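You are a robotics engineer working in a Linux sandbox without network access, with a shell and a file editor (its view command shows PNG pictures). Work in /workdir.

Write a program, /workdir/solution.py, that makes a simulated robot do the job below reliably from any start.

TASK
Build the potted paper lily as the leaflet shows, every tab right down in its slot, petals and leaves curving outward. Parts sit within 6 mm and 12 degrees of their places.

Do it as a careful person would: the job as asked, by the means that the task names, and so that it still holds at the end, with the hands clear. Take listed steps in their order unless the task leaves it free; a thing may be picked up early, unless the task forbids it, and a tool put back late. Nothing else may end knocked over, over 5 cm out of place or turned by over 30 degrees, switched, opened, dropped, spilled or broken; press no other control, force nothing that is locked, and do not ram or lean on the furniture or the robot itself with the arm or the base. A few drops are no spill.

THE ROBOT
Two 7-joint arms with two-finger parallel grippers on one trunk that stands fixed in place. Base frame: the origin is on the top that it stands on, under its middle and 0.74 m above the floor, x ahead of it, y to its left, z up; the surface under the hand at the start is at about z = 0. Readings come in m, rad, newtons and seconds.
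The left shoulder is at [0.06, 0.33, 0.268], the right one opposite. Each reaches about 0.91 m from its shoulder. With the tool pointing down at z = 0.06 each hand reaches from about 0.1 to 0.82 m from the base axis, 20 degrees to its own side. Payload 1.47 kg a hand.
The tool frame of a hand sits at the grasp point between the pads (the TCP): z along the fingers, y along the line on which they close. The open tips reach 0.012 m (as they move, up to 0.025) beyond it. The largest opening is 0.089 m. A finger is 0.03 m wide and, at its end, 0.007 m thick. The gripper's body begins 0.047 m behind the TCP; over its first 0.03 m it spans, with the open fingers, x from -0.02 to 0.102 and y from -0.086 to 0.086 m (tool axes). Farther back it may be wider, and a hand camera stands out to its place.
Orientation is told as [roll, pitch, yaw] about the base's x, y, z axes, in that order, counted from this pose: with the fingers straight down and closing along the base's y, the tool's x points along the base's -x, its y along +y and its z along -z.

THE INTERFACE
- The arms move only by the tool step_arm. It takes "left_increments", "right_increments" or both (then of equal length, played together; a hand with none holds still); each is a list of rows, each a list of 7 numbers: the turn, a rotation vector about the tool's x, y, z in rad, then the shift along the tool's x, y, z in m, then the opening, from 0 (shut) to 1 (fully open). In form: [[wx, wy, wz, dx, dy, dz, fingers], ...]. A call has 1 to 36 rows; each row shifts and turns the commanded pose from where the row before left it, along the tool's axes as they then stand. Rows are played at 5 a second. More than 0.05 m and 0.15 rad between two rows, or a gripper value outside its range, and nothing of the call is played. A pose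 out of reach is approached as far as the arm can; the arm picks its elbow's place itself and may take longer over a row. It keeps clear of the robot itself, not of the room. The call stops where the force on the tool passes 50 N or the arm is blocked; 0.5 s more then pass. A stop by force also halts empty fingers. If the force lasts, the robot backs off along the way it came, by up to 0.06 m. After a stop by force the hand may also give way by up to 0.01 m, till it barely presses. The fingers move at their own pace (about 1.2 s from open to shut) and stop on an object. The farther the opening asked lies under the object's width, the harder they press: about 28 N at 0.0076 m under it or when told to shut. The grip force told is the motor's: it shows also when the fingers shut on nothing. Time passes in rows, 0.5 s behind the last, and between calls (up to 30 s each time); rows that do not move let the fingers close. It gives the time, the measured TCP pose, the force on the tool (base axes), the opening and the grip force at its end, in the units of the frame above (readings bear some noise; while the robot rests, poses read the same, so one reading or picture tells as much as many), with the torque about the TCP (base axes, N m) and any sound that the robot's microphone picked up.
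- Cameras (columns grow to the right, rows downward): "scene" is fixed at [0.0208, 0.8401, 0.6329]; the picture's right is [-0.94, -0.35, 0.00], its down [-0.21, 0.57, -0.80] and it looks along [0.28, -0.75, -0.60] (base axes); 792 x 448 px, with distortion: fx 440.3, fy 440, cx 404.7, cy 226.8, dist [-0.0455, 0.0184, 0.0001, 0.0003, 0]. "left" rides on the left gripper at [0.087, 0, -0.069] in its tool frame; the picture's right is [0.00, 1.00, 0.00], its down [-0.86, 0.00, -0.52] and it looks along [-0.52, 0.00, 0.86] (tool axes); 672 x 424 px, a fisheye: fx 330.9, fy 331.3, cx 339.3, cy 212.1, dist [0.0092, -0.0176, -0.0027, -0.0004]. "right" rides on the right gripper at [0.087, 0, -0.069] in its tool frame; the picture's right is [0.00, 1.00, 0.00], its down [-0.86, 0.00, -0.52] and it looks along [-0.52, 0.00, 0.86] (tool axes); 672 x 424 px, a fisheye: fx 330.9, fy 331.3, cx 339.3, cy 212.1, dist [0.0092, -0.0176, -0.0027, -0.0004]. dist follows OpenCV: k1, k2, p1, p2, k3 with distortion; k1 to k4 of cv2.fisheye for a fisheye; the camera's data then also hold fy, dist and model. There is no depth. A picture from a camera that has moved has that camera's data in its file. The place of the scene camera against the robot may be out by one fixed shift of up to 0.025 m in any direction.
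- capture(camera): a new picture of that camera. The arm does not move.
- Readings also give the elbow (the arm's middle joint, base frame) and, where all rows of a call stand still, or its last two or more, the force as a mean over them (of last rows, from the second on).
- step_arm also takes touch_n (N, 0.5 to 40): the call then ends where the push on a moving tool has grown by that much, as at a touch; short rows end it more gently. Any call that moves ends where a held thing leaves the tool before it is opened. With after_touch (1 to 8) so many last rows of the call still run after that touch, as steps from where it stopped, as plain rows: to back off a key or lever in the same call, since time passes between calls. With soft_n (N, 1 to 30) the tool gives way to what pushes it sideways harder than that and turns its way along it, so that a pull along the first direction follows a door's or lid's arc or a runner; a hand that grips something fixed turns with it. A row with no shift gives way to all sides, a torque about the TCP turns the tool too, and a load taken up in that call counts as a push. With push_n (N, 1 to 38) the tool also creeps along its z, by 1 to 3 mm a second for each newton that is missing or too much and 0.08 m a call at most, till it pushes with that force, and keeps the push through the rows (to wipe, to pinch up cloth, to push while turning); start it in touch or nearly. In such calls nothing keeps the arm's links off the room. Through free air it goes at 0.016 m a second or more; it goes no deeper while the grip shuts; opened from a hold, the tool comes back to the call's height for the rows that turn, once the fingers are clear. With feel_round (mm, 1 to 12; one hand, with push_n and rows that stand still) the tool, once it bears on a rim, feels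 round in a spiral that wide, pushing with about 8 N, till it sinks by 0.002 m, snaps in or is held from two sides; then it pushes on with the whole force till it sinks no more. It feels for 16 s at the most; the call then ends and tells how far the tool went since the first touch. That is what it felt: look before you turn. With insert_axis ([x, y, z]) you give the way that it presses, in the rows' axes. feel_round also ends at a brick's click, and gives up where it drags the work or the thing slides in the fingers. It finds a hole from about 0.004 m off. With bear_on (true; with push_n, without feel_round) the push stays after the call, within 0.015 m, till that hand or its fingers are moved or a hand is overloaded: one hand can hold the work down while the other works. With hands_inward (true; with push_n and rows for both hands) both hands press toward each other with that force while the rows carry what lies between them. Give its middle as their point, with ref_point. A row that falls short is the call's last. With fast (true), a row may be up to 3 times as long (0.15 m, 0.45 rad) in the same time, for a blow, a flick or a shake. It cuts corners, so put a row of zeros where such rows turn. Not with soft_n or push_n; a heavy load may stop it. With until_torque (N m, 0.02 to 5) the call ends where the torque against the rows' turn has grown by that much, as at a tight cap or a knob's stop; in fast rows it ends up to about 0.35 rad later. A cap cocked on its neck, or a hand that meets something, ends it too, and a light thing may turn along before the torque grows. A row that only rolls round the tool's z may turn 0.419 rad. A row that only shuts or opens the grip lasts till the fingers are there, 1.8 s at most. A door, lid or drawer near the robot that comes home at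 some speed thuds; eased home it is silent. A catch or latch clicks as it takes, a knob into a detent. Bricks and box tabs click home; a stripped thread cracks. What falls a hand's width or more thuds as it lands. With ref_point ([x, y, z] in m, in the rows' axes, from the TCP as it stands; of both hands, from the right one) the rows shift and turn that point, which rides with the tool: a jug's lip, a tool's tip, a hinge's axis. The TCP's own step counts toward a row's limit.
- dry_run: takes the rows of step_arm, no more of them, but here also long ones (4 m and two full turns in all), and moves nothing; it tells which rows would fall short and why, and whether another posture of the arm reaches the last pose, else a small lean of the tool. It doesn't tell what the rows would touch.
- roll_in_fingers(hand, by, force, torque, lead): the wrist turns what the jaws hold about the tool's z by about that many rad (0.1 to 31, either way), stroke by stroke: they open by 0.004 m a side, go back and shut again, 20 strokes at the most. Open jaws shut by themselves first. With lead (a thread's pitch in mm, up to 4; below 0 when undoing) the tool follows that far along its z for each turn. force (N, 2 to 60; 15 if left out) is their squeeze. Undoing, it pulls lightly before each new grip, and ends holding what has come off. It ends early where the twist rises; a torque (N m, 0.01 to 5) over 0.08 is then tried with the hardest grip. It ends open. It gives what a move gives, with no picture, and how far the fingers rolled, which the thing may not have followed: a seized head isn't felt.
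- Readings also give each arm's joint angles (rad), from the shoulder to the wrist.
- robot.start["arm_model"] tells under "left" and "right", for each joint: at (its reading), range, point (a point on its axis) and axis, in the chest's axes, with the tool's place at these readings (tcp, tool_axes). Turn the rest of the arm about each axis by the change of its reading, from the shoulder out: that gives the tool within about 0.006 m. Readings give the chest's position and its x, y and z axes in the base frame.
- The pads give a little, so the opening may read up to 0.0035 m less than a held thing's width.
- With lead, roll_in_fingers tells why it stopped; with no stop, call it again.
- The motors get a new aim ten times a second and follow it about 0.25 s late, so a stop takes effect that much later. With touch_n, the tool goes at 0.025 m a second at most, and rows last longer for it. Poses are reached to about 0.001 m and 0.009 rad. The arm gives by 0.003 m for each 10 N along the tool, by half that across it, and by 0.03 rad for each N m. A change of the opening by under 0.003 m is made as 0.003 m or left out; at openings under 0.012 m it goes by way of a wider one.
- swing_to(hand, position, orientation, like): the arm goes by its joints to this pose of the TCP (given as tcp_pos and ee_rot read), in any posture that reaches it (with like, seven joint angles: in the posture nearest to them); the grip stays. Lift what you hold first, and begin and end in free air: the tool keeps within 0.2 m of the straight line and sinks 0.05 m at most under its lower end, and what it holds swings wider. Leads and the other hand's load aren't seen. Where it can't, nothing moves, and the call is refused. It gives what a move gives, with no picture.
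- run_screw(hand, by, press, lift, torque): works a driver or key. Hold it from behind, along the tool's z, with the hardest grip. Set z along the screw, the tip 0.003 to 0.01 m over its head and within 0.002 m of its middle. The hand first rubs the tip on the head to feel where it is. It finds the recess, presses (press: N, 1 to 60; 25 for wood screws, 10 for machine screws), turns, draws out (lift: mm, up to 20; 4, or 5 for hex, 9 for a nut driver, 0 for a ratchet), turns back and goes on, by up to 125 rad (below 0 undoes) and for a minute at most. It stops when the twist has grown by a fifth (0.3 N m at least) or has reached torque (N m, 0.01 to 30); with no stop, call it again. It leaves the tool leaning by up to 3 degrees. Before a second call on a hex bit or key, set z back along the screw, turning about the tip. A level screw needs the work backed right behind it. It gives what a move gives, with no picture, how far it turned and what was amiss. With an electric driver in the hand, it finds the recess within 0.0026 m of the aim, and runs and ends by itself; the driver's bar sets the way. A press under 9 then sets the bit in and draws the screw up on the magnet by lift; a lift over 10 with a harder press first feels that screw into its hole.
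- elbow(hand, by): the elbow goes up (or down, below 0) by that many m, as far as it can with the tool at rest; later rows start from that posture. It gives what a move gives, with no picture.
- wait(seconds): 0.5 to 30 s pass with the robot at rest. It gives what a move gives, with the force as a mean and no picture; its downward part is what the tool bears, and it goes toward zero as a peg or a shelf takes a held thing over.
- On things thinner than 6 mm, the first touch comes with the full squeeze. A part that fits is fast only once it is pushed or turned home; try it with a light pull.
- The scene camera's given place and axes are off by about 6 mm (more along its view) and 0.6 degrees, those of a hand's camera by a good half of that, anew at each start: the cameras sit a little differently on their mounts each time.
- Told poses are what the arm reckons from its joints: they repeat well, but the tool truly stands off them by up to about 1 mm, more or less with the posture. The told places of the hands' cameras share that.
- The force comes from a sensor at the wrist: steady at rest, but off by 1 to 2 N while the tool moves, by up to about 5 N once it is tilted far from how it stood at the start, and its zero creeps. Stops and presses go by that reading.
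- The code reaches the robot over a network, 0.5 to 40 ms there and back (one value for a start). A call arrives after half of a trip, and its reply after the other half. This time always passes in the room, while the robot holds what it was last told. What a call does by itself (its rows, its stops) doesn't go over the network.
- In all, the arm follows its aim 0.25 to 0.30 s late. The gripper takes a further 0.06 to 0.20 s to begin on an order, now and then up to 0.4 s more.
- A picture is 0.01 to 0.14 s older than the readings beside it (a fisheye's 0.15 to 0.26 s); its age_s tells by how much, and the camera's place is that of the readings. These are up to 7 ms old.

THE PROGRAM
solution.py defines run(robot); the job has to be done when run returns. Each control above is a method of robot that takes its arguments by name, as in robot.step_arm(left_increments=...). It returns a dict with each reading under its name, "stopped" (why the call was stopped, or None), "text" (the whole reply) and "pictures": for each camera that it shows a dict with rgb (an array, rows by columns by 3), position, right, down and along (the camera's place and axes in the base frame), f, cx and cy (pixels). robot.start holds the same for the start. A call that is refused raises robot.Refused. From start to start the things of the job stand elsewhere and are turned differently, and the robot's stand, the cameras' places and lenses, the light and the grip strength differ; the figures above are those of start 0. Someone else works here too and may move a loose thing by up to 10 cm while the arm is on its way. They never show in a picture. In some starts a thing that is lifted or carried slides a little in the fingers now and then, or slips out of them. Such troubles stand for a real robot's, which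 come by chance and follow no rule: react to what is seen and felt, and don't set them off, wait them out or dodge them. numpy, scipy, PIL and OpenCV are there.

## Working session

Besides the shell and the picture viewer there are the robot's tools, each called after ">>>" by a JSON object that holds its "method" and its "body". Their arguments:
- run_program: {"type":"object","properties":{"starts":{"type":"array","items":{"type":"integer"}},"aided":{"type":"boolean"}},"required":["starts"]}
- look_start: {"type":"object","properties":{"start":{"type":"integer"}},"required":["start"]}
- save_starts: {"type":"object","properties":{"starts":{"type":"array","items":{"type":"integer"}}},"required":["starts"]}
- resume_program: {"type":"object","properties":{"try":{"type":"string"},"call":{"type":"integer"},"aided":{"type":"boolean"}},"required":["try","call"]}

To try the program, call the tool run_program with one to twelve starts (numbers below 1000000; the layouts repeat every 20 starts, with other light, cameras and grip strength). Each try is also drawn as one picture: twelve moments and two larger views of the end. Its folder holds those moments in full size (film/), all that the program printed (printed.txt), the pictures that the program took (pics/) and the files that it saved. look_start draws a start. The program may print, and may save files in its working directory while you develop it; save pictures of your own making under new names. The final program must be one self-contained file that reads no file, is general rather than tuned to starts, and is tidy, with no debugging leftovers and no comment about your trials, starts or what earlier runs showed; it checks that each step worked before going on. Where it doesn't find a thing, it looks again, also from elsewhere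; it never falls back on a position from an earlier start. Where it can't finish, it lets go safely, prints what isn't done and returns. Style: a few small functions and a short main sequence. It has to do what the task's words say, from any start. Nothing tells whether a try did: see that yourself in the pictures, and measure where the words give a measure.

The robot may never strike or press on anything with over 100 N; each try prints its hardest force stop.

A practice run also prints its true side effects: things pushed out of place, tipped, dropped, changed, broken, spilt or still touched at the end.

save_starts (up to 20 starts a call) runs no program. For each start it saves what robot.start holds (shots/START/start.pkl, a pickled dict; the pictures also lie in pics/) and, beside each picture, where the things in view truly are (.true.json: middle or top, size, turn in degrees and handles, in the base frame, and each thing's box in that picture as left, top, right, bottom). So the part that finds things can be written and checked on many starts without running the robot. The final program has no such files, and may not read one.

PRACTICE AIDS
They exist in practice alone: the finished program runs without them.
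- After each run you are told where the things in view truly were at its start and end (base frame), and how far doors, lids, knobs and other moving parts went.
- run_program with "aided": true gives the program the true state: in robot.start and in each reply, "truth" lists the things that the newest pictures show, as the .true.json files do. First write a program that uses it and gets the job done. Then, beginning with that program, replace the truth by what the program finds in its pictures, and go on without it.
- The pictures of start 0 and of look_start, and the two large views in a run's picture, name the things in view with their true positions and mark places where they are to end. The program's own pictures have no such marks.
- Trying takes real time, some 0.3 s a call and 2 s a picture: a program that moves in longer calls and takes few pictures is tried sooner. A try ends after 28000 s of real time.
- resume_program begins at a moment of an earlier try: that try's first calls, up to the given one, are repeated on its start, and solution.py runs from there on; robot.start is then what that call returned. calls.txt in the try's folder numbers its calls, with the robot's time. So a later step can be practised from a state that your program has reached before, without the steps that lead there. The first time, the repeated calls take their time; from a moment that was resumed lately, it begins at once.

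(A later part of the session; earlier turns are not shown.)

>>> {"method": "run_program", "body": {"starts": [0,3,18], "aided": true}}

```text
start 0: the program crashed; ended at 6 s after 4 calls; force stops 0; side effects: none; picture: runs/006_start0/film.png
truly, at the start (base frame, m): leaf spray middle [0.41, -0.116, 0.035], turned -90.0 degrees; stamen bunch middle [0.475, 0.177, 0.019], turned 124.0 degrees; lily petal middle [0.178, 0.166, 0.01], turned -7.0 degrees; lily petal middle [0.3, 0.305, 0.048], turned 0.0 degrees; lily petal middle [0.254, 0.471, 0.008], turned -115.0 degrees; lily petal middle [0.198, -0.087, 0.016], turned -7.0 degrees; lily petal middle [0.3, -0.155, 0.048], turned 0.0 degrees; lily petal middle [0.146, -0.2, 0.008], turned -5.0 degrees; lily leaflet middle [0.635, 0.075, 0.133], turned -90.0 degrees; lily pot middle [0.315, 0.075, 0.065], turned -90.0 degrees; lily project board middle [0.36, 0.075, 0.012], turned -90.0 degrees
truly, at the end (base frame, m): leaf spray middle [0.41, -0.116, 0.035], turned -90.0 degrees; stamen bunch middle [0.475, 0.177, 0.019], turned 124.0 degrees; lily petal middle [0.178, 0.166, 0.01], turned -7.0 degrees; lily petal middle [0.3, 0.305, 0.048], turned 0.0 degrees; lily petal middle [0.254, 0.471, 0.008], turned -115.0 degrees; lily petal middle [0.198, -0.087, 0.016], turned -7.0 degrees; lily petal middle [0.3, -0.155, 0.048], turned 0.0 degrees; lily petal middle [0.146, -0.2, 0.008], turned -5.0 degrees; lily leaflet middle [0.635, 0.075, 0.133], turned -90.0 degrees; lily pot middle [0.315, 0.075, 0.065], turned -90.0 degrees; lily project board middle [0.36, 0.075, 0.012], turned -90.0 degrees
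Traceback (most recent call last):
  File "solution.py", line 1013, in run
    views = get_bearings(arms, room)
  File "solution.py", line 925, in get_bearings
    room.board = fit_board([view], shift(*room.pot[:3, 3]))
                 ~~~~~~~~~^^^^^^^^^^^^^^^^^^^^^^^^^^^^^^^^^
  File "solution.py", line 869, in fit_board
    pixels = view.project(carried(frames, points))
                          ~~~~~~~^^^^^^^^^^^^^^^^
  File "solution.py", line 506, in carried
    return np.concatenate([centres, np.broadcast_to(spheres[:, 3:], centres.shape[:-1] + (1,))], -1)
                                    ~~~~~~~~~~~~~~~^^^^^^^^^^^^^^^^^^^^^^^^^^^^^^^^^^^^^^^^^^^
ValueError: operands could not be broadcast together with remapped shapes [original->remapped]: (420,0)  and requested shape (401,420,1)

start 3: the program crashed; ended at 5 s after 4 calls; force stops 0; side effects: none; picture: runs/006_start3/film.png
truly, at the start (base frame, m): leaf spray middle [0.41, -0.016, 0.035], turned -90.0 degrees; stamen bunch middle [0.458, 0.181, 0.019], turned 101.0 degrees; lily petal middle [0.196, 0.257, 0.011], turned 86.0 degrees; lily petal middle [0.3, 0.405, 0.048], turned 0.0 degrees; lily petal middle [0.22, 0.56, 0.007], turned -70.0 degrees; lily petal middle [0.151, 0.007, 0.008], turned -41.0 degrees; lily petal middle [0.3, -0.055, 0.048], turned 0.0 degrees; lily petal middle [0.111, -0.169, 0.008], turned -12.0 degrees; lily pot middle [0.315, 0.175, 0.065], turned -90.0 degrees; lily project board middle [0.36, 0.175, 0.012], turned -90.0 degrees; lily leaflet middle [0.636, 0.162, 0.133], turned -87.0 degrees
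truly, at the end (base frame, m): leaf spray middle [0.41, -0.016, 0.035], turned -90.0 degrees; stamen bunch middle [0.458, 0.181, 0.019], turned 101.0 degrees; lily petal middle [0.196, 0.257, 0.011], turned 86.0 degrees; lily petal middle [0.3, 0.405, 0.048], turned 0.0 degrees; lily petal middle [0.22, 0.56, 0.007], turned -70.0 degrees; lily petal middle [0.151, 0.007, 0.008], turned -41.0 degrees; lily petal middle [0.3, -0.055, 0.048], turned 0.0 degrees; lily petal middle [0.111, -0.169, 0.008], turned -12.0 degrees; lily pot middle [0.315, 0.175, 0.065], turned -90.0 degrees; lily project board middle [0.36, 0.175, 0.012], turned -90.0 degrees; lily leaflet middle [0.636, 0.162, 0.133], turned -87.0 degrees
Traceback (most recent call last):
  File "solution.py", line 1013, in run
    views = get_bearings(arms, room)
  File "solution.py", line 925, in get_bearings
    room.board = fit_board([view], shift(*room.pot[:3, 3]))
                 ~~~~~~~~~^^^^^^^^^^^^^^^^^^^^^^^^^^^^^^^^^
  File "solution.py", line 869, in fit_board
    pixels = view.project(carried(frames, points))
                          ~~~~~~~^^^^^^^^^^^^^^^^
  File "solution.py", line 506, in carried
    return np.concatenate([centres, np.broadcast_to(spheres[:, 3:], centres.shape[:-1] + (1,))], -1)
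                                    ~~~~~~~~~~~~~~~^^^^^^^^^^^^^^^^^^^^^^^^^^^^^^^^^^^^^^^^^^^
ValueError: operands could not be broadcast together with remapped shapes [original->remapped]: (420,0)  and requested shape (401,420,1)

start 18: the program crashed; ended at 6 s after 4 calls; force stops 0; side effects: none; picture: runs/006_start18/film.png
truly, at the start (base frame, m): leaf spray middle [0.41, -0.416, 0.035], turned -90.0 degrees; stamen bunch middle [0.427, -0.153, 0.019], turned 112.0 degrees; lily petal middle [0.157, -0.082, 0.008], turned -101.0 degrees; lily petal middle [0.3, 0.005, 0.048], turned 0.0 degrees; lily petal middle [0.216, 0.212, 0.008], turned -80.0 degrees; lily petal middle [0.3, -0.385, 0.048], turned 0.0 degrees; lily petal middle [0.3, -0.455, 0.048], turned 0.0 degrees; lily petal middle [0.148, -0.489, 0.008], turned -28.0 degrees; lily pot middle [0.315, -0.225, 0.065], turned -90.0 degrees; lily project board middle [0.36, -0.225, 0.012], turned -90.0 degrees; lily leaflet middle [0.636, -0.315, 0.133], turned -92.0 degrees
truly, at the end (base frame, m): leaf spray middle [0.41, -0.416, 0.035], turned -90.0 degrees; stamen bunch middle [0.427, -0.153, 0.019], turned 112.0 degrees; lily petal middle [0.157, -0.082, 0.008], turned -101.0 degrees; lily petal middle [0.3, 0.005, 0.048], turned 0.0 degrees; lily petal middle [0.216, 0.212, 0.008], turned -80.0 degrees; lily petal middle [0.3, -0.385, 0.048], turned 0.0 degrees; lily petal middle [0.3, -0.455, 0.048], turned 0.0 degrees; lily petal middle [0.148, -0.489, 0.008], turned -28.0 degrees; lily pot middle [0.315, -0.225, 0.065], turned -90.0 degrees; lily project board middle [0.36, -0.225, 0.012], turned -90.0 degrees; lily leaflet middle [0.636, -0.315,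 0.133], turned -92.0 degrees
Traceback (most recent call last):
  File "solution.py", line 1013, in run
    views = get_bearings(arms, room)
  File "solution.py", line 925, in get_bearings
    room.board = fit_board([view], shift(*room.pot[:3, 3]))
                 ~~~~~~~~~^^^^^^^^^^^^^^^^^^^^^^^^^^^^^^^^^
  File "solution.py", line 869, in fit_board
    pixels = view.project(carried(frames, points))
                          ~~~~~~~^^^^^^^^^^^^^^^^
  File "solution.py", line 506, in carried
    return np.concatenate([centres, np.broadcast_to(spheres[:, 3:], centres.shape[:-1] + (1,))], -1)
                                    ~~~~~~~~~~~~~~~^^^^^^^^^^^^^^^^^^^^^^^^^^^^^^^^^^^^^^^^^^^
ValueError: operands could not be broadcast together with remapped shapes [original->remapped]: (420,0)  and requested shape (401,420,1)
```

```bash
cd /workdir && wc -l src/*.py dev/*.py
```

```text
   80 src/00_head.py
  144 src/10_shapes.py
  248 src/20_vision.py
  107 src/30_arm.py
  247 src/40_motion.py
  143 src/50_survey.py
   69 dev/base.py
   31 dev/cal1.py
   44 dev/cal2.py
   24 dev/cam.py
   25 dev/col.py
    9 dev/crop.py
   29 dev/debug.py
   25 dev/e1.py
   28 dev/e2.py
   16 dev/e3.py
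   29 dev/e4.py
   29 dev/e5.py
   38 dev/fit2.py
   14 dev/fitpetal.py
   29 dev/fitspray.py
   41 dev/lib.py
   12 dev/mont.py
   27 dev/ov.py
   80 dev/shape.py
   34 dev/t.py
   10 dev/t2.py
 1612 total
```

```bash
cd /workdir && cat src/00_head.py src/10_shapes.py src/20_vision.py
```

```text
"""Builds the potted paper lily of the leaflet: leaf spray, stamen bunch, then twice three petals.

Parts are found by fitting their outlines in the hand cameras' pictures. Poses are 4 x 4 matrices
in the base frame. A part's own frame has its origin at the shoulder above its tab, z up the stem
and x toward the side to which it curves.
"""
import contextlib
import itertools
from dataclasses import dataclass

import cv2
import numpy as np
from scipy.interpolate import CubicSpline
from scipy.optimize import least_squares
from scipy.sparse.csgraph import dijkstra
from scipy.spatial import cKDTree
from scipy.spatial.distance import cdist
from scipy.spatial.transform import Rotation

MM = 0.001
HANDS = ("left", "right")
OTHER = {"left": "right", "right": "left"}
inv = np.linalg.inv
rng = np.random.default_rng(0)


class Setback(Exception):
    """A step did not work, and may be tried anew."""


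# ---------------------------------------------------------------- poses

def pose(place=(0, 0, 0), axes=np.eye(3)):
    result = np.eye(4)
    result[:3, :3], result[:3, 3] = axes, place
    return result


def shift(x=0.0, y=0.0, z=0.0):
    return pose((x, y, z))


def turn(axis, degrees):
    return pose(axes=Rotation.from_euler(axis, degrees, degrees=True).as_matrix())


def twist(six):
    """The pose, or poses, given by a shift and a rotation vector."""
    six = np.asarray(six, float)
    result = np.tile(np.eye(4), six.shape[:-1] + (1, 1))
    result[..., :3, :3], result[..., :3, 3] = Rotation.from_rotvec(six[..., 3:]).as_matrix(), six[..., :3]
    return result


def untwist(frame):
    return np.r_[frame[:3, 3], Rotation.from_matrix(frame[:3, :3]).as_rotvec()]


def apply(frame, points):
    return np.asarray(points) @ frame[:3, :3].T + frame[:3, 3]


def unit(vector):
    return np.asarray(vector) / np.linalg.norm(vector, axis=-1, keepdims=True)


def gap(a, b):
    """The distance and the angle in degrees between two poses."""
    six = untwist(inv(a) @ b)
    return np.linalg.norm(six[:3]), np.degrees(np.linalg.norm(six[3:]))


def heading(frame):
    return np.degrees(np.arctan2(frame[1, 0], frame[0, 0]))


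DOWN = turn("y", 180)
CAMERA = shift(0.087, 0, -0.069) @ turn("y", -31.1) @ turn("z", 90)


# ---------------------------------------------------------------- the kit

ORANGE, GREEN, PALE, WOOD, MAT = range(5)


def loft(rings, colour):
    """A closed mesh (vertices, faces, the vertices' colours) over rings of points."""
    rings = np.array(rings, float)
    size = rings.shape[1]
    ends = rings[[0, -1]].mean(1, keepdims=True).repeat(size, 1)
    vertices = np.concatenate([ends[:1], rings, ends[1:]]).reshape(-1, 3)
    a = np.arange(len(vertices) - size)
    b = a - a % size + (a + 1) % size
    return vertices, np.vstack([np.c_[a, b, b + size], np.c_[a, b + size, a + size]]), np.full(len(vertices), colour)


def block(thickness, width, bottom, top):
    corners = np.array([(1, 1), (-1, 1), (-1, -1), (1, -1)]) * (thickness / 2, width / 2)
    return loft([np.c_[corners, np.full(4, z)] * MM for z in np.linspace(bottom, top, 4)], GREEN)


def rod(heights, radii, colour, frame=np.eye(4), sides=12):
    around = np.arange(sides) * 2 * np.pi / sides
    return loft([apply(frame, np.c_[r * np.cos(around), r * np.sin(around), np.full(sides, z)] * MM)
                 for z, r in zip(heights, radii)], colour)


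def blade(length, slopes, widths, cup, colour, frame):
    """A paper blade that arches toward +x; its slopes and half widths are given at even steps."""
    along = np.linspace(0, 1, 28)
    slope, half = (CubicSpline(np.linspace(0, 1, len(v)), v)(along)[:, None] for v in (np.radians(slopes), widths))
    steps = (slope[1:] + slope[:-1]) / 2
    x, z = (np.vstack([[0], np.cumsum(f(steps), 0)]) * length / len(steps) for f in (np.sin, np.cos))
    across = np.array([-1, -0.5, 0, 0.5, 1, 1, 0.5, 0, -0.5, -1])
    rise = cup * half * across ** 2 + np.repeat([0.2, -0.2], 5)
    rings = np.stack([x - rise * np.cos(slope), half * across, z + rise * np.sin(slope)], -1)
    return loft(apply(frame, rings * MM), colour)


class Shape:
    """A mesh, and points spread evenly over it."""

    def __init__(self, meshes):
        offsets = np.cumsum([0] + [len(mesh[0]) for mesh in meshes])
        self.vertices = np.vstack([mesh[0] for mesh in meshes])
        self.faces = np.vstack([mesh[1] + offset for mesh, offset in zip(meshes, offsets)])
        self.colours = np.concatenate([mesh[2] for mesh in meshes])
        a, b, c = self.vertices[self.faces].swapaxes(0, 1)
        normals = np.cross(b - a, c - a)
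        areas = np.cumsum(np.linalg.norm(normals, axis=1))
        picked = np.searchsorted(areas, (np.arange(160) + 0.5) / 160 * areas[-1])
        self.dots, self.normals = ((a + b + c) / 3)[picked], unit(normals[picked])
        self.dot_colours = self.colours[self.faces[picked, 0]]
        self.middle = self.dots.mean(0)
        cloud = np.vstack([self.vertices, (a + b + c) / 3])
        self.cloud = cloud[np.unique(np.round(cloud / (2.5 * MM)), axis=0, return_index=True)[1]]


@dataclass(eq=False)
class Grip:
    """A way to hold a part: the tool's pose in the part's frame, and the jaws' openings before and in the hold."""
    frame: np.ndarray
    wide: float
    held: float
    asked: float
    cost: float


def grip(point, axes, depth, wide, held, asked, cost):
    """A grip at a point of the part, with the finger tips reaching so deep beyond it."""
    return Grip(shift(*np.multiply(point, MM)) @ axes @ shift(z=depth * MM - finger_tip(held * MM)),
                wide * MM, held * MM, asked * MM, cost)


def stem_grips(height):
    """Grips on the faces of a flat stem, from its end or from either side, with the camera on the tab's side."""
    slants = [(side * angle, -side * 90) for side in (1, -1) for angle in (0, 25, 50, 70, 90, 105)]
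    return [grip((0, 0, height - 0.04 * abs(slant)), turn("z", tip) @ turn("x", slant) @ turn("z", roll), depth,
                 wide, 5, 0, abs(tip) / 30 + abs(depth - 4) / 4 + (18 - wide) / 20)
            for slant, roll in slants for tip in (0, -12, 12) for depth in (4, 1) for wide in (18, 13)]


@dataclass(eq=False)
class Kind:
    """A kind of part. Final grips allow setting it in its seat; passing grips serve only to move it."""
    name: str
    shape: Shape
    colour: int
    turns: list
    final: list
    passing: list


def finger_tip(width):
    """How far the finger tips reach beyond the TCP at this opening."""
    return np.sqrt(0.055 ** 2 - (width / 2 - 0.009) ** 2) - 0.030


def leaf(length, slopes, side):
    return blade(length, slopes, (4.7, 7.2, 8.45, 8.3, 7, 3.95, 0.6), 0.29, GREEN,
                 shift(0.6 * MM, 0, 15 * MM) @ turn("z", side))


def filament(angle):
    frame = turn("z", angle) @ shift(3.7 * MM, 0, 45 * MM) @ turn("y", 16.5)
    return [rod((0, 23), (1.3, 1.1), PALE, frame, 5), rod((23, 35.8), (2.4, 2.4), ORANGE, frame, 6)]


def stamen_grips(heights, leans, wide, held):
    return [grip((0, 0, height), turn("y", 90 + lean) @ turn("z", roll), depth, wide, held, 0,
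                 abs(height - 28) / 20 + abs(depth - 5) / 4 + (roll == 0) + abs(lean - 8) / 40)
            for height in heights for lean in leans for roll in (180, 0) for depth in (5, 3)]


TAB = 14 * MM
PETAL = Kind("petal", Shape([block(3.6, 9.8, -13.8, 0), block(5, 12, 0, 7.8),
                             blade(109.2, (3.8, 31.1, 56.7, 85.8, 153.2),
                                   (6.4, 8.3, 11.6, 14.5, 17.1, 17.3, 15.1, 9.1, 0.5), 0.24, ORANGE,
                                   shift(0.8 * MM, 0, 7.8 * MM))]), ORANGE, [0],
             [grip((38, 0, 61), turn("y", 180 + lean), 12, 47, 35, 30, abs(lean) / 20) for lean in (0, 10)],
             stem_grips(2))
SPRAY = Kind("leaf spray", Shape([block(3.6, 9.8, -14, 0), block(5, 13.3, 0, 16),
                                  leaf(94, (38.9, 58.6, 81.6, 109.1, 117.2), 0),
                                  *(leaf(81.4, (36, 55.9, 81.5, 111.7, 122.4), side) for side in (30.2, -30.2))]),
             GREEN, [0], [grip((54, 0, 25), DOWN, 9, 85, 70, 63, 0)], stem_grips(3))
STAMEN = Kind("stamen bunch", Shape([rod((-14, -13.2, -11.2, 0, 0, 8, 20, 35, 50, 52, 80),
                                         (0.6, 2.1, 2.95, 2.95, 5.7, 6.9, 7, 6.4, 6.5, 2, 1.5), PALE),
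                                     *(mesh for angle in range(0, 360, 60) for mesh in filament(angle))]),
              PALE, range(0, 360, 15), stamen_grips((28, 22, 34), (0, 10, 20, 30), 24, 13),
              stamen_grips((-4, 6, 16, 28, 40), (-40, -20, 0, 20, 40), 21, 13) + stamen_grips([72], [0], 44, 28))


@dataclass(eq=False)
class Seat:
    """A part's place, in the frame of the pot: z up from the table, x toward the slot in the soil."""
    name: str
    kind: Kind
    frame: np.ndarray


HEAD_HEIGHT = 0.121
SEATS = [Seat("leaf spray", SPRAY, shift(0.0375, 0, 0.065)), Seat("stamen bunch", STAMEN, shift(z=HEAD_HEIGHT)),
         *(Seat(f"petal at {angle} degrees", PETAL, turn("z", angle) @ shift(0.0185, 0, HEAD_HEIGHT))
           for angle in (0, 120, 240, 60, 180, 300))]
# ---------------------------------------------------------------- pictures

def ramp(value, zero, one):
    return np.clip((value - zero) / (one - zero), 0, 1)


def colour_maps(image):
    """How surely each pixel shows a petal, green paper, the stamen, wood or the board's mat."""
    total = image.sum(2) + 4
    r, g, b = image.transpose(2, 0, 1) / total
    tests = [(ramp(r - b, 0.2, 0.4), ramp(r - g, 0.08, 0.18)),
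             (ramp(g - b, 0.25, 0.4), ramp(g - r, 0.08, 0.16)),
             (ramp(g - b, 0.1, 0.17), ramp(g - r, -0.04, 0), ramp(r - b, 0.04, 0.12), ramp(g - r, 0.17, 0.11)),
             (ramp(r - g, 0, 0.025), ramp(r - b, 0.05, 0.1), ramp(r - b, 0.45, 0.35), ramp(g, 0.4, 0.38)),
             (ramp(g - r, 0.05, 0.11), ramp(g - b, 0.33, 0.25), ramp(g - b, 0.02, 0.05))]
    return np.array([np.min(test, 0) * ramp(total, 15, 35) for test in tests])


def sample(image, pixels):
    pixels = pixels.astype(np.float32)
    return cv2.remap(image, pixels[..., 0], pixels[..., 1], cv2.INTER_LINEAR, borderMode=cv2.BORDER_REPLICATE)


class View:
    """A fisheye picture with its camera, its colour maps and the pixels hidden by things already known."""

    def __init__(self, picture, mount):
        axes = Rotation.from_matrix(np.array([picture["right"], picture["down"], picture["along"]]).T)
        self.told = pose(picture["position"], axes.as_matrix())
        self.frame = self.told @ mount
        self.focal = np.array([picture["f"], picture["fy"]])
        self.centre = np.array([picture["cx"], picture["cy"]])
        self.lens = np.r_[picture["dist"][::-1], 1]
        self.image = cv2.GaussianBlur(picture["rgb"].astype(np.float32), (0, 0), 0.6)
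        self.size = np.array(self.image.shape[1::-1])
        self.maps = colour_maps(self.image)
        self.hidden = np.zeros(self.image.shape[:2], bool)

    @property
    def eye(self):
        return self.frame[:3, 3]

    def project(self, points):
        local = (points - self.eye) @ self.frame[:3, :3]
        aside = np.hypot(local[..., 0], local[..., 1]) + 1e-12
        angle = np.arctan2(aside, local[..., 2])
        bent = np.minimum(angle, 1.3)
        return local[..., :2] * (angle * np.polyval(self.lens, bent ** 2) / aside)[..., None] * self.focal + self.centre

    def rays(self, pixels):
        flat = (pixels - self.centre) / self.focal
        angle = radius = np.linalg.norm(flat, axis=-1, keepdims=True) + 1e-12
        for _ in range(5):
            angle = radius / np.polyval(self.lens, np.minimum(angle, 1.3) ** 2)
        return np.concatenate([flat * np.sin(angle) / radius, np.cos(angle)], -1) @ self.frame[:3, :3].T

    def at_height(self, pixels, z):
        rays = self.rays(pixels)
        return self.eye + rays * ((z - self.eye[2]) / np.minimum(rays[..., 2:], -0.01))

    def within(self, pixels, border=3):
        return ((pixels > border) & (pixels < self.size - 1 - border)).all(-1)

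    def shows(self, point):
        pixel = self.project(point)
        return self.within(pixel, 15) and not self.hidden[int(pixel[1]), int(pixel[0])]

    def silhouette(self, shape, frame, scale=1):
        pixels = self.project(apply(frame, shape.vertices))
        mask = np.zeros(self.size[::-1] * scale, np.uint8)
        corners = pixels[shape.faces]
        a, b = corners[:, 1] - corners[:, 0], corners[:, 2] - corners[:, 0]
        facing = shape.faces[a[:, 0] * b[:, 1] - a[:, 1] * b[:, 0] > 1e-9]
        triangles = np.round(((pixels[facing] + 0.5) * scale - 0.5) * 16).astype(np.int32)
        for triangle, colour in zip(triangles, shape.colours[facing[:, 0]].tolist()):
            cv2.fillConvexPoly(mask, triangle, 1 + colour, 8, 4)
        return mask, pixels, facing

    def outline(self, shape, frame):
        """Points on a shape's outline (in its own frame), their pixels, outward normals and colours."""
        mask, pixels, facing = self.silhouette(shape, frame, 3)
        edges = np.vstack([facing[:, [0, 1]], facing[:, [1, 2]], facing[:, [2, 0]]])
        edges = edges[~np.isin(edges @ (len(pixels), 1), edges @ (1, len(pixels)))]
        lengths = np.linalg.norm(pixels[edges[:, 1]] - pixels[edges[:, 0]], axis=1)
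        marks = np.arange(1, lengths.sum(), max(2.5, lengths.sum() / 700))
        which = np.searchsorted(np.cumsum(lengths), marks)
        share = ((np.cumsum(lengths)[which] - marks) / lengths[which])[:, None]
        a, b = edges[which].T
        points = shape.vertices[a] * share + shape.vertices[b] * (1 - share)
        spots, normals = self.project(apply(frame, points)), unit(pixels[b] - pixels[a])[:, ::-1] * (1, -1)
        free = self.within(spots, 5)
        for out in (0.8, 2):
            column, row = np.clip(np.round((spots + normals * out) * 3 + 1), 0, self.size * 3 - 1).astype(int).T
            free &= (mask[row, column] == 0) | (mask[row, column] > 1) & (shape.colours[a] == ORANGE)
        return points[free], spots[free], normals[free], shape.colours[a[free]]

    def edges(self, spots, normals, colours, reach):
        """How far out along each normal that colour ends, and whether such an edge was found."""
        steps = np.arange(-reach - 3, reach + 3.1, 0.5)
        track = spots[:, None] + normals[:, None] * steps[:, None]
        inside = np.choose(colours[:, None], [sample(layer, track) for layer in self.maps[:3]])
        shades = sample(self.image, track)
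        contrast = np.linalg.norm(shades[:, 8:-4] - shades[:, 4:-8], axis=2)
        drop = np.maximum(inside[:, 1:-11], inside[:, 4:-8]) - inside[:, 12:]
        peaks = (contrast[:, 1:-1] >= np.maximum(contrast[:, :-2], contrast[:, 2:])) & (drop[:, 1:-1] > 0.4)
        merit = peaks * contrast[:, 1:-1] * np.exp(-(steps[7:-7] / reach) ** 2)
        rows, best = np.arange(len(spots)), merit.argmax(1)
        before, at, after = (contrast[rows, best + k] for k in range(3))
        return steps[7 + best] + 0.25 * (before - after) / np.minimum(before - 2 * at + after, -1e-6), merit.any(1)

    def hide(self, mask):
        self.hidden |= mask > 0

    def hide_spheres(self, spheres):
        mask = np.zeros(self.hidden.shape, np.uint8)
        radii = self.focal[0] * spheres[:, 3] / np.linalg.norm(spheres[:, :3] - self.eye, axis=1)
        for pixel, radius in zip(self.project(spheres[:, :3]), radii):
            cv2.circle(mask, np.round(pixel).astype(int), int(1.15 * radius + 2), 1, -1)
        self.hide(mask & (self.maps[:3].max(0) < 0.3))

    def hide_shape(self, shape, frame):
        self.hide(cv2.dilate(self.silhouette(shape, frame)[0], np.ones((5, 5), np.uint8)))


def refine(shape, frame, views, reaches=(8, 6, 4, 3, 2, 2)):
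    """The pose near this one in which a shape's outline fits the pictures, and the share that fits in each."""
    pivot, moved = shift(*shape.middle), np.zeros(6)
    stiffness = np.diag(np.repeat([200.0, 10.0], 3) ** 2)
    for reach in reaches:
        rows, shares = [np.zeros((0, 8))], np.full(len(views), np.nan)
        for index, view in enumerate(views):
            points, spots, normals, colours = view.outline(shape, frame)
            if len(points) < 15:
                continue
            miss, found = view.edges(spots, normals, colours, reach + 0.5)
            shown = found | (sample(view.hidden.astype(np.float32), spots[None])[0] == 0) & (points[:, 2] > 0)
            if shown.sum() >= 15:
                shares[index] = (found & (np.abs(miss) < 1.3)).sum() / shown.sum()
            nudged = [view.project(apply(frame @ pivot @ nudge @ inv(pivot), points)) for nudge in twist(np.eye(6) * 1e-5)]
            slopes = ((np.array(nudged) - spots) * normals).sum(2).T / 1e-5
            rows.append(np.c_[slopes, miss, np.where(points[:, 2] < 8 * MM, 3, 1)][found])
        rows, step = np.vstack(rows), np.zeros(6)
        slopes, misses, weights = rows[:, :6], rows[:, 6], rows[:, 7]
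        for _ in range(4):
            weighted = slopes.T * weights / (1 + ((misses - slopes @ step) / (0.3 * reach)) ** 2)
            step = np.linalg.solve(weighted @ slopes + stiffness, weighted @ misses - stiffness @ moved)
        frame, moved = frame @ pivot @ twist(step) @ inv(pivot), moved + step
    return frame, shares


def cover(shape, frames, views, layers):
    """For each pose, how much more of the shape falls on its own colours than beside them."""
    total = np.zeros(len(frames))
    dots = (shape.dots - shape.middle) @ frames[:, :3, :3].swapaxes(1, 2) + frames[:, None, :3, 3]
    for view, layer in zip(views, layers):
        toward = np.einsum("nab,na->nb", frames[:, :3, :3], unit(view.eye - frames[:, :3, 3]))
        column, row = np.clip(view.project(dots) + 0.5, 0, view.size - 1).astype(int).transpose(2, 0, 1)
        total += (np.maximum(toward @ shape.normals.T, 0.05) * layer[shape.dot_colours, row, column]).sum(1)
    return total


def evidence(view, spread):
    """Maps that are positive on each colour, negative beside it and zero where nothing is seen."""
    layers = [cv2.GaussianBlur(cv2.dilate(layer * ~view.hidden, np.ones((spread, spread))), (0, 0), spread / 2)
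              for layer in view.maps[:3]]
    return (np.array(layers) - 0.45) * np.pad(~view.hidden[1:-1, 1:-1], 1)


def recognise(shape, views, place, like=None):
    """Seeks the pose of a shape near a place, in any attitude or in one like the given; gives what refine gives."""
    spins = Rotation.random(2500, random_state=rng).as_rotvec() if like is None else rng.normal(0, 0.25, (2500, 3))
    frames = shift(*place) @ twist(np.c_[rng.normal(0, 4 * MM, (2500, 3)), spins])
    frames = frames[:, None] if like is None else frames[:, None] @ pose(axes=like[:3, :3])
    for keep, size, spread in zip((60, 50, 40, 30, 20, 12, 8), (1, 0.8, 0.6, 0.45, 0.3, 0.2, 0.12), (7, 5, 5, 3, 3, 3, 1)):
        scores = cover(shape, frames.reshape(-1, 4, 4), views, [evidence(view, spread) for view in views])
        scores = scores.reshape(frames.shape[:2])
        best = np.argsort(-scores.max(1))[:keep]
        leaders = frames[best, scores.argmax(1)[best]]
        noise = rng.normal(0, size, (900 // keep, 6)) * np.repeat([6 * MM, 0.2], 3)
        frames = leaders[:, None] @ twist(np.vstack([np.zeros(6), noise]))
    distinct = [a for count, a in enumerate(leaders) if all(gap(a, b)[1] > 25 for b in leaders[:count])]
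    fits = [refine(shape, frame @ shift(*-shape.middle), views) for frame in distinct[:4]]
    return max(fits, key=lambda fit: np.nansum(fit[1]))


def clusters(views, colour, points):
    """Places, the likeliest first, at which all the views that see them show this colour."""
    votes = []
    for view in views:
        pixels = view.project(points)
        column, row = np.clip(pixels + 0.5, 0, view.size - 1).astype(int).T
        layer = cv2.dilate(view.maps[colour] * ~view.hidden, np.ones((5, 5)))
        votes.append(np.where(view.within(pixels) & ~view.hidden[row, column], np.sign(layer[row, column] - 0.6), 0))
    ayes, noes = (np.array(votes) > 0).sum(0), (np.array(votes) < 0).sum(0)
    points = points[ayes >= 2 + 2 * noes]
    while len(points) > 5:
        tree = cKDTree(points)
        densest = points[tree.query_ball_point(points, 0.025, return_length=True).argmax()]
        near = np.linalg.norm(points - densest, axis=1) < 0.045
        if near.sum() < 6:
            break
        yield points[near].mean(0)
        points = points[~near]


def plan_view(view, frame, half, pitch):
    """The picture as it lies on the xy plane of a frame: its green channel, and how surely that is green paper."""
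    x, y = np.meshgrid(*(np.arange(-round(h / pitch), round(h / pitch) + 1) * pitch for h in half))
    pixels = view.project(apply(frame, np.stack([x, y, 0 * x], -1)))
    return sample(view.image[..., 1], pixels), sample(view.maps[GREEN], pixels) * view.within(pixels)


def pattern(holes, half, pitch):
    """How these holes look from above: light, with the holes dark."""
    x, y = np.meshgrid(*(np.arange(-round(h / pitch), round(h / pitch) + 1) * pitch for h in half))
    points, light = np.stack([x, y, 0 * x], -1), np.ones(x.shape)
    for frame, is_round in holes:
        local = np.abs(apply(inv(frame), points)[..., :2])
        outside = np.linalg.norm(local, axis=-1) - 3.1 * MM if is_round else (local - (2.1 * MM, 5.1 * MM)).max(-1)
        light = np.minimum(light, ramp(outside, -0.7 * MM, 0.7 * MM))
    return light.astype(np.float32)


def spot_hole(view, frame, is_round, reach):
    """Where the hole expected at this pose truly is, or None if it is not seen there."""
    pitch, half = 0.1 * MM, np.array([4.6, 4.6] if is_round else [3.6, 6.6]) * MM
    if not view.within(view.project(frame[:3, 3]), 12):
        return None
    shades = plan_view(view, frame, half + reach, pitch)[0]
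    match = cv2.matchTemplate(shades, pattern([(np.eye(4), is_round)], half, pitch), cv2.TM_CCOEFF_NORMED)
    _, score, _, best = cv2.minMaxLoc(match)
    offset = (np.array(best) - (np.array(match.shape[::-1]) - 1) / 2) * pitch
    return apply(frame, np.r_[offset, 0]) if score > 0.8 and np.abs(offset).max() < reach - pitch else None


def spot_head(view, centre, half):
    """The pose of the pot as its head shows it, but for sixths of a turn; None if the head is not seen."""
    pitch, found = 0.8 * MM, []
    shades, green = plan_view(view, shift(*centre, HEAD_HEIGHT), half, pitch)
    green = cv2.blur(green, (41, 41))[25:-25, 25:-25]
    for angle in range(0, 60, 5):
        holes = [(turn("z", angle) @ seat.frame, seat.kind is STAMEN) for seat in SEATS[1:]]
        match = cv2.matchTemplate(shades, pattern(holes, (0.02, 0.02), pitch), cv2.TM_CCOEFF_NORMED) * (green > 0.6)
        _, score, _, best = cv2.minMaxLoc(match)
        offset = (np.array(best) - (np.array(match.shape[::-1]) - 1) / 2) * pitch
        found.append((score, shift(*(centre + offset)) @ turn("z", angle)))
    score, frame = max(found, key=lambda pair: pair[0])
    return frame if score > 0.55 else None
```

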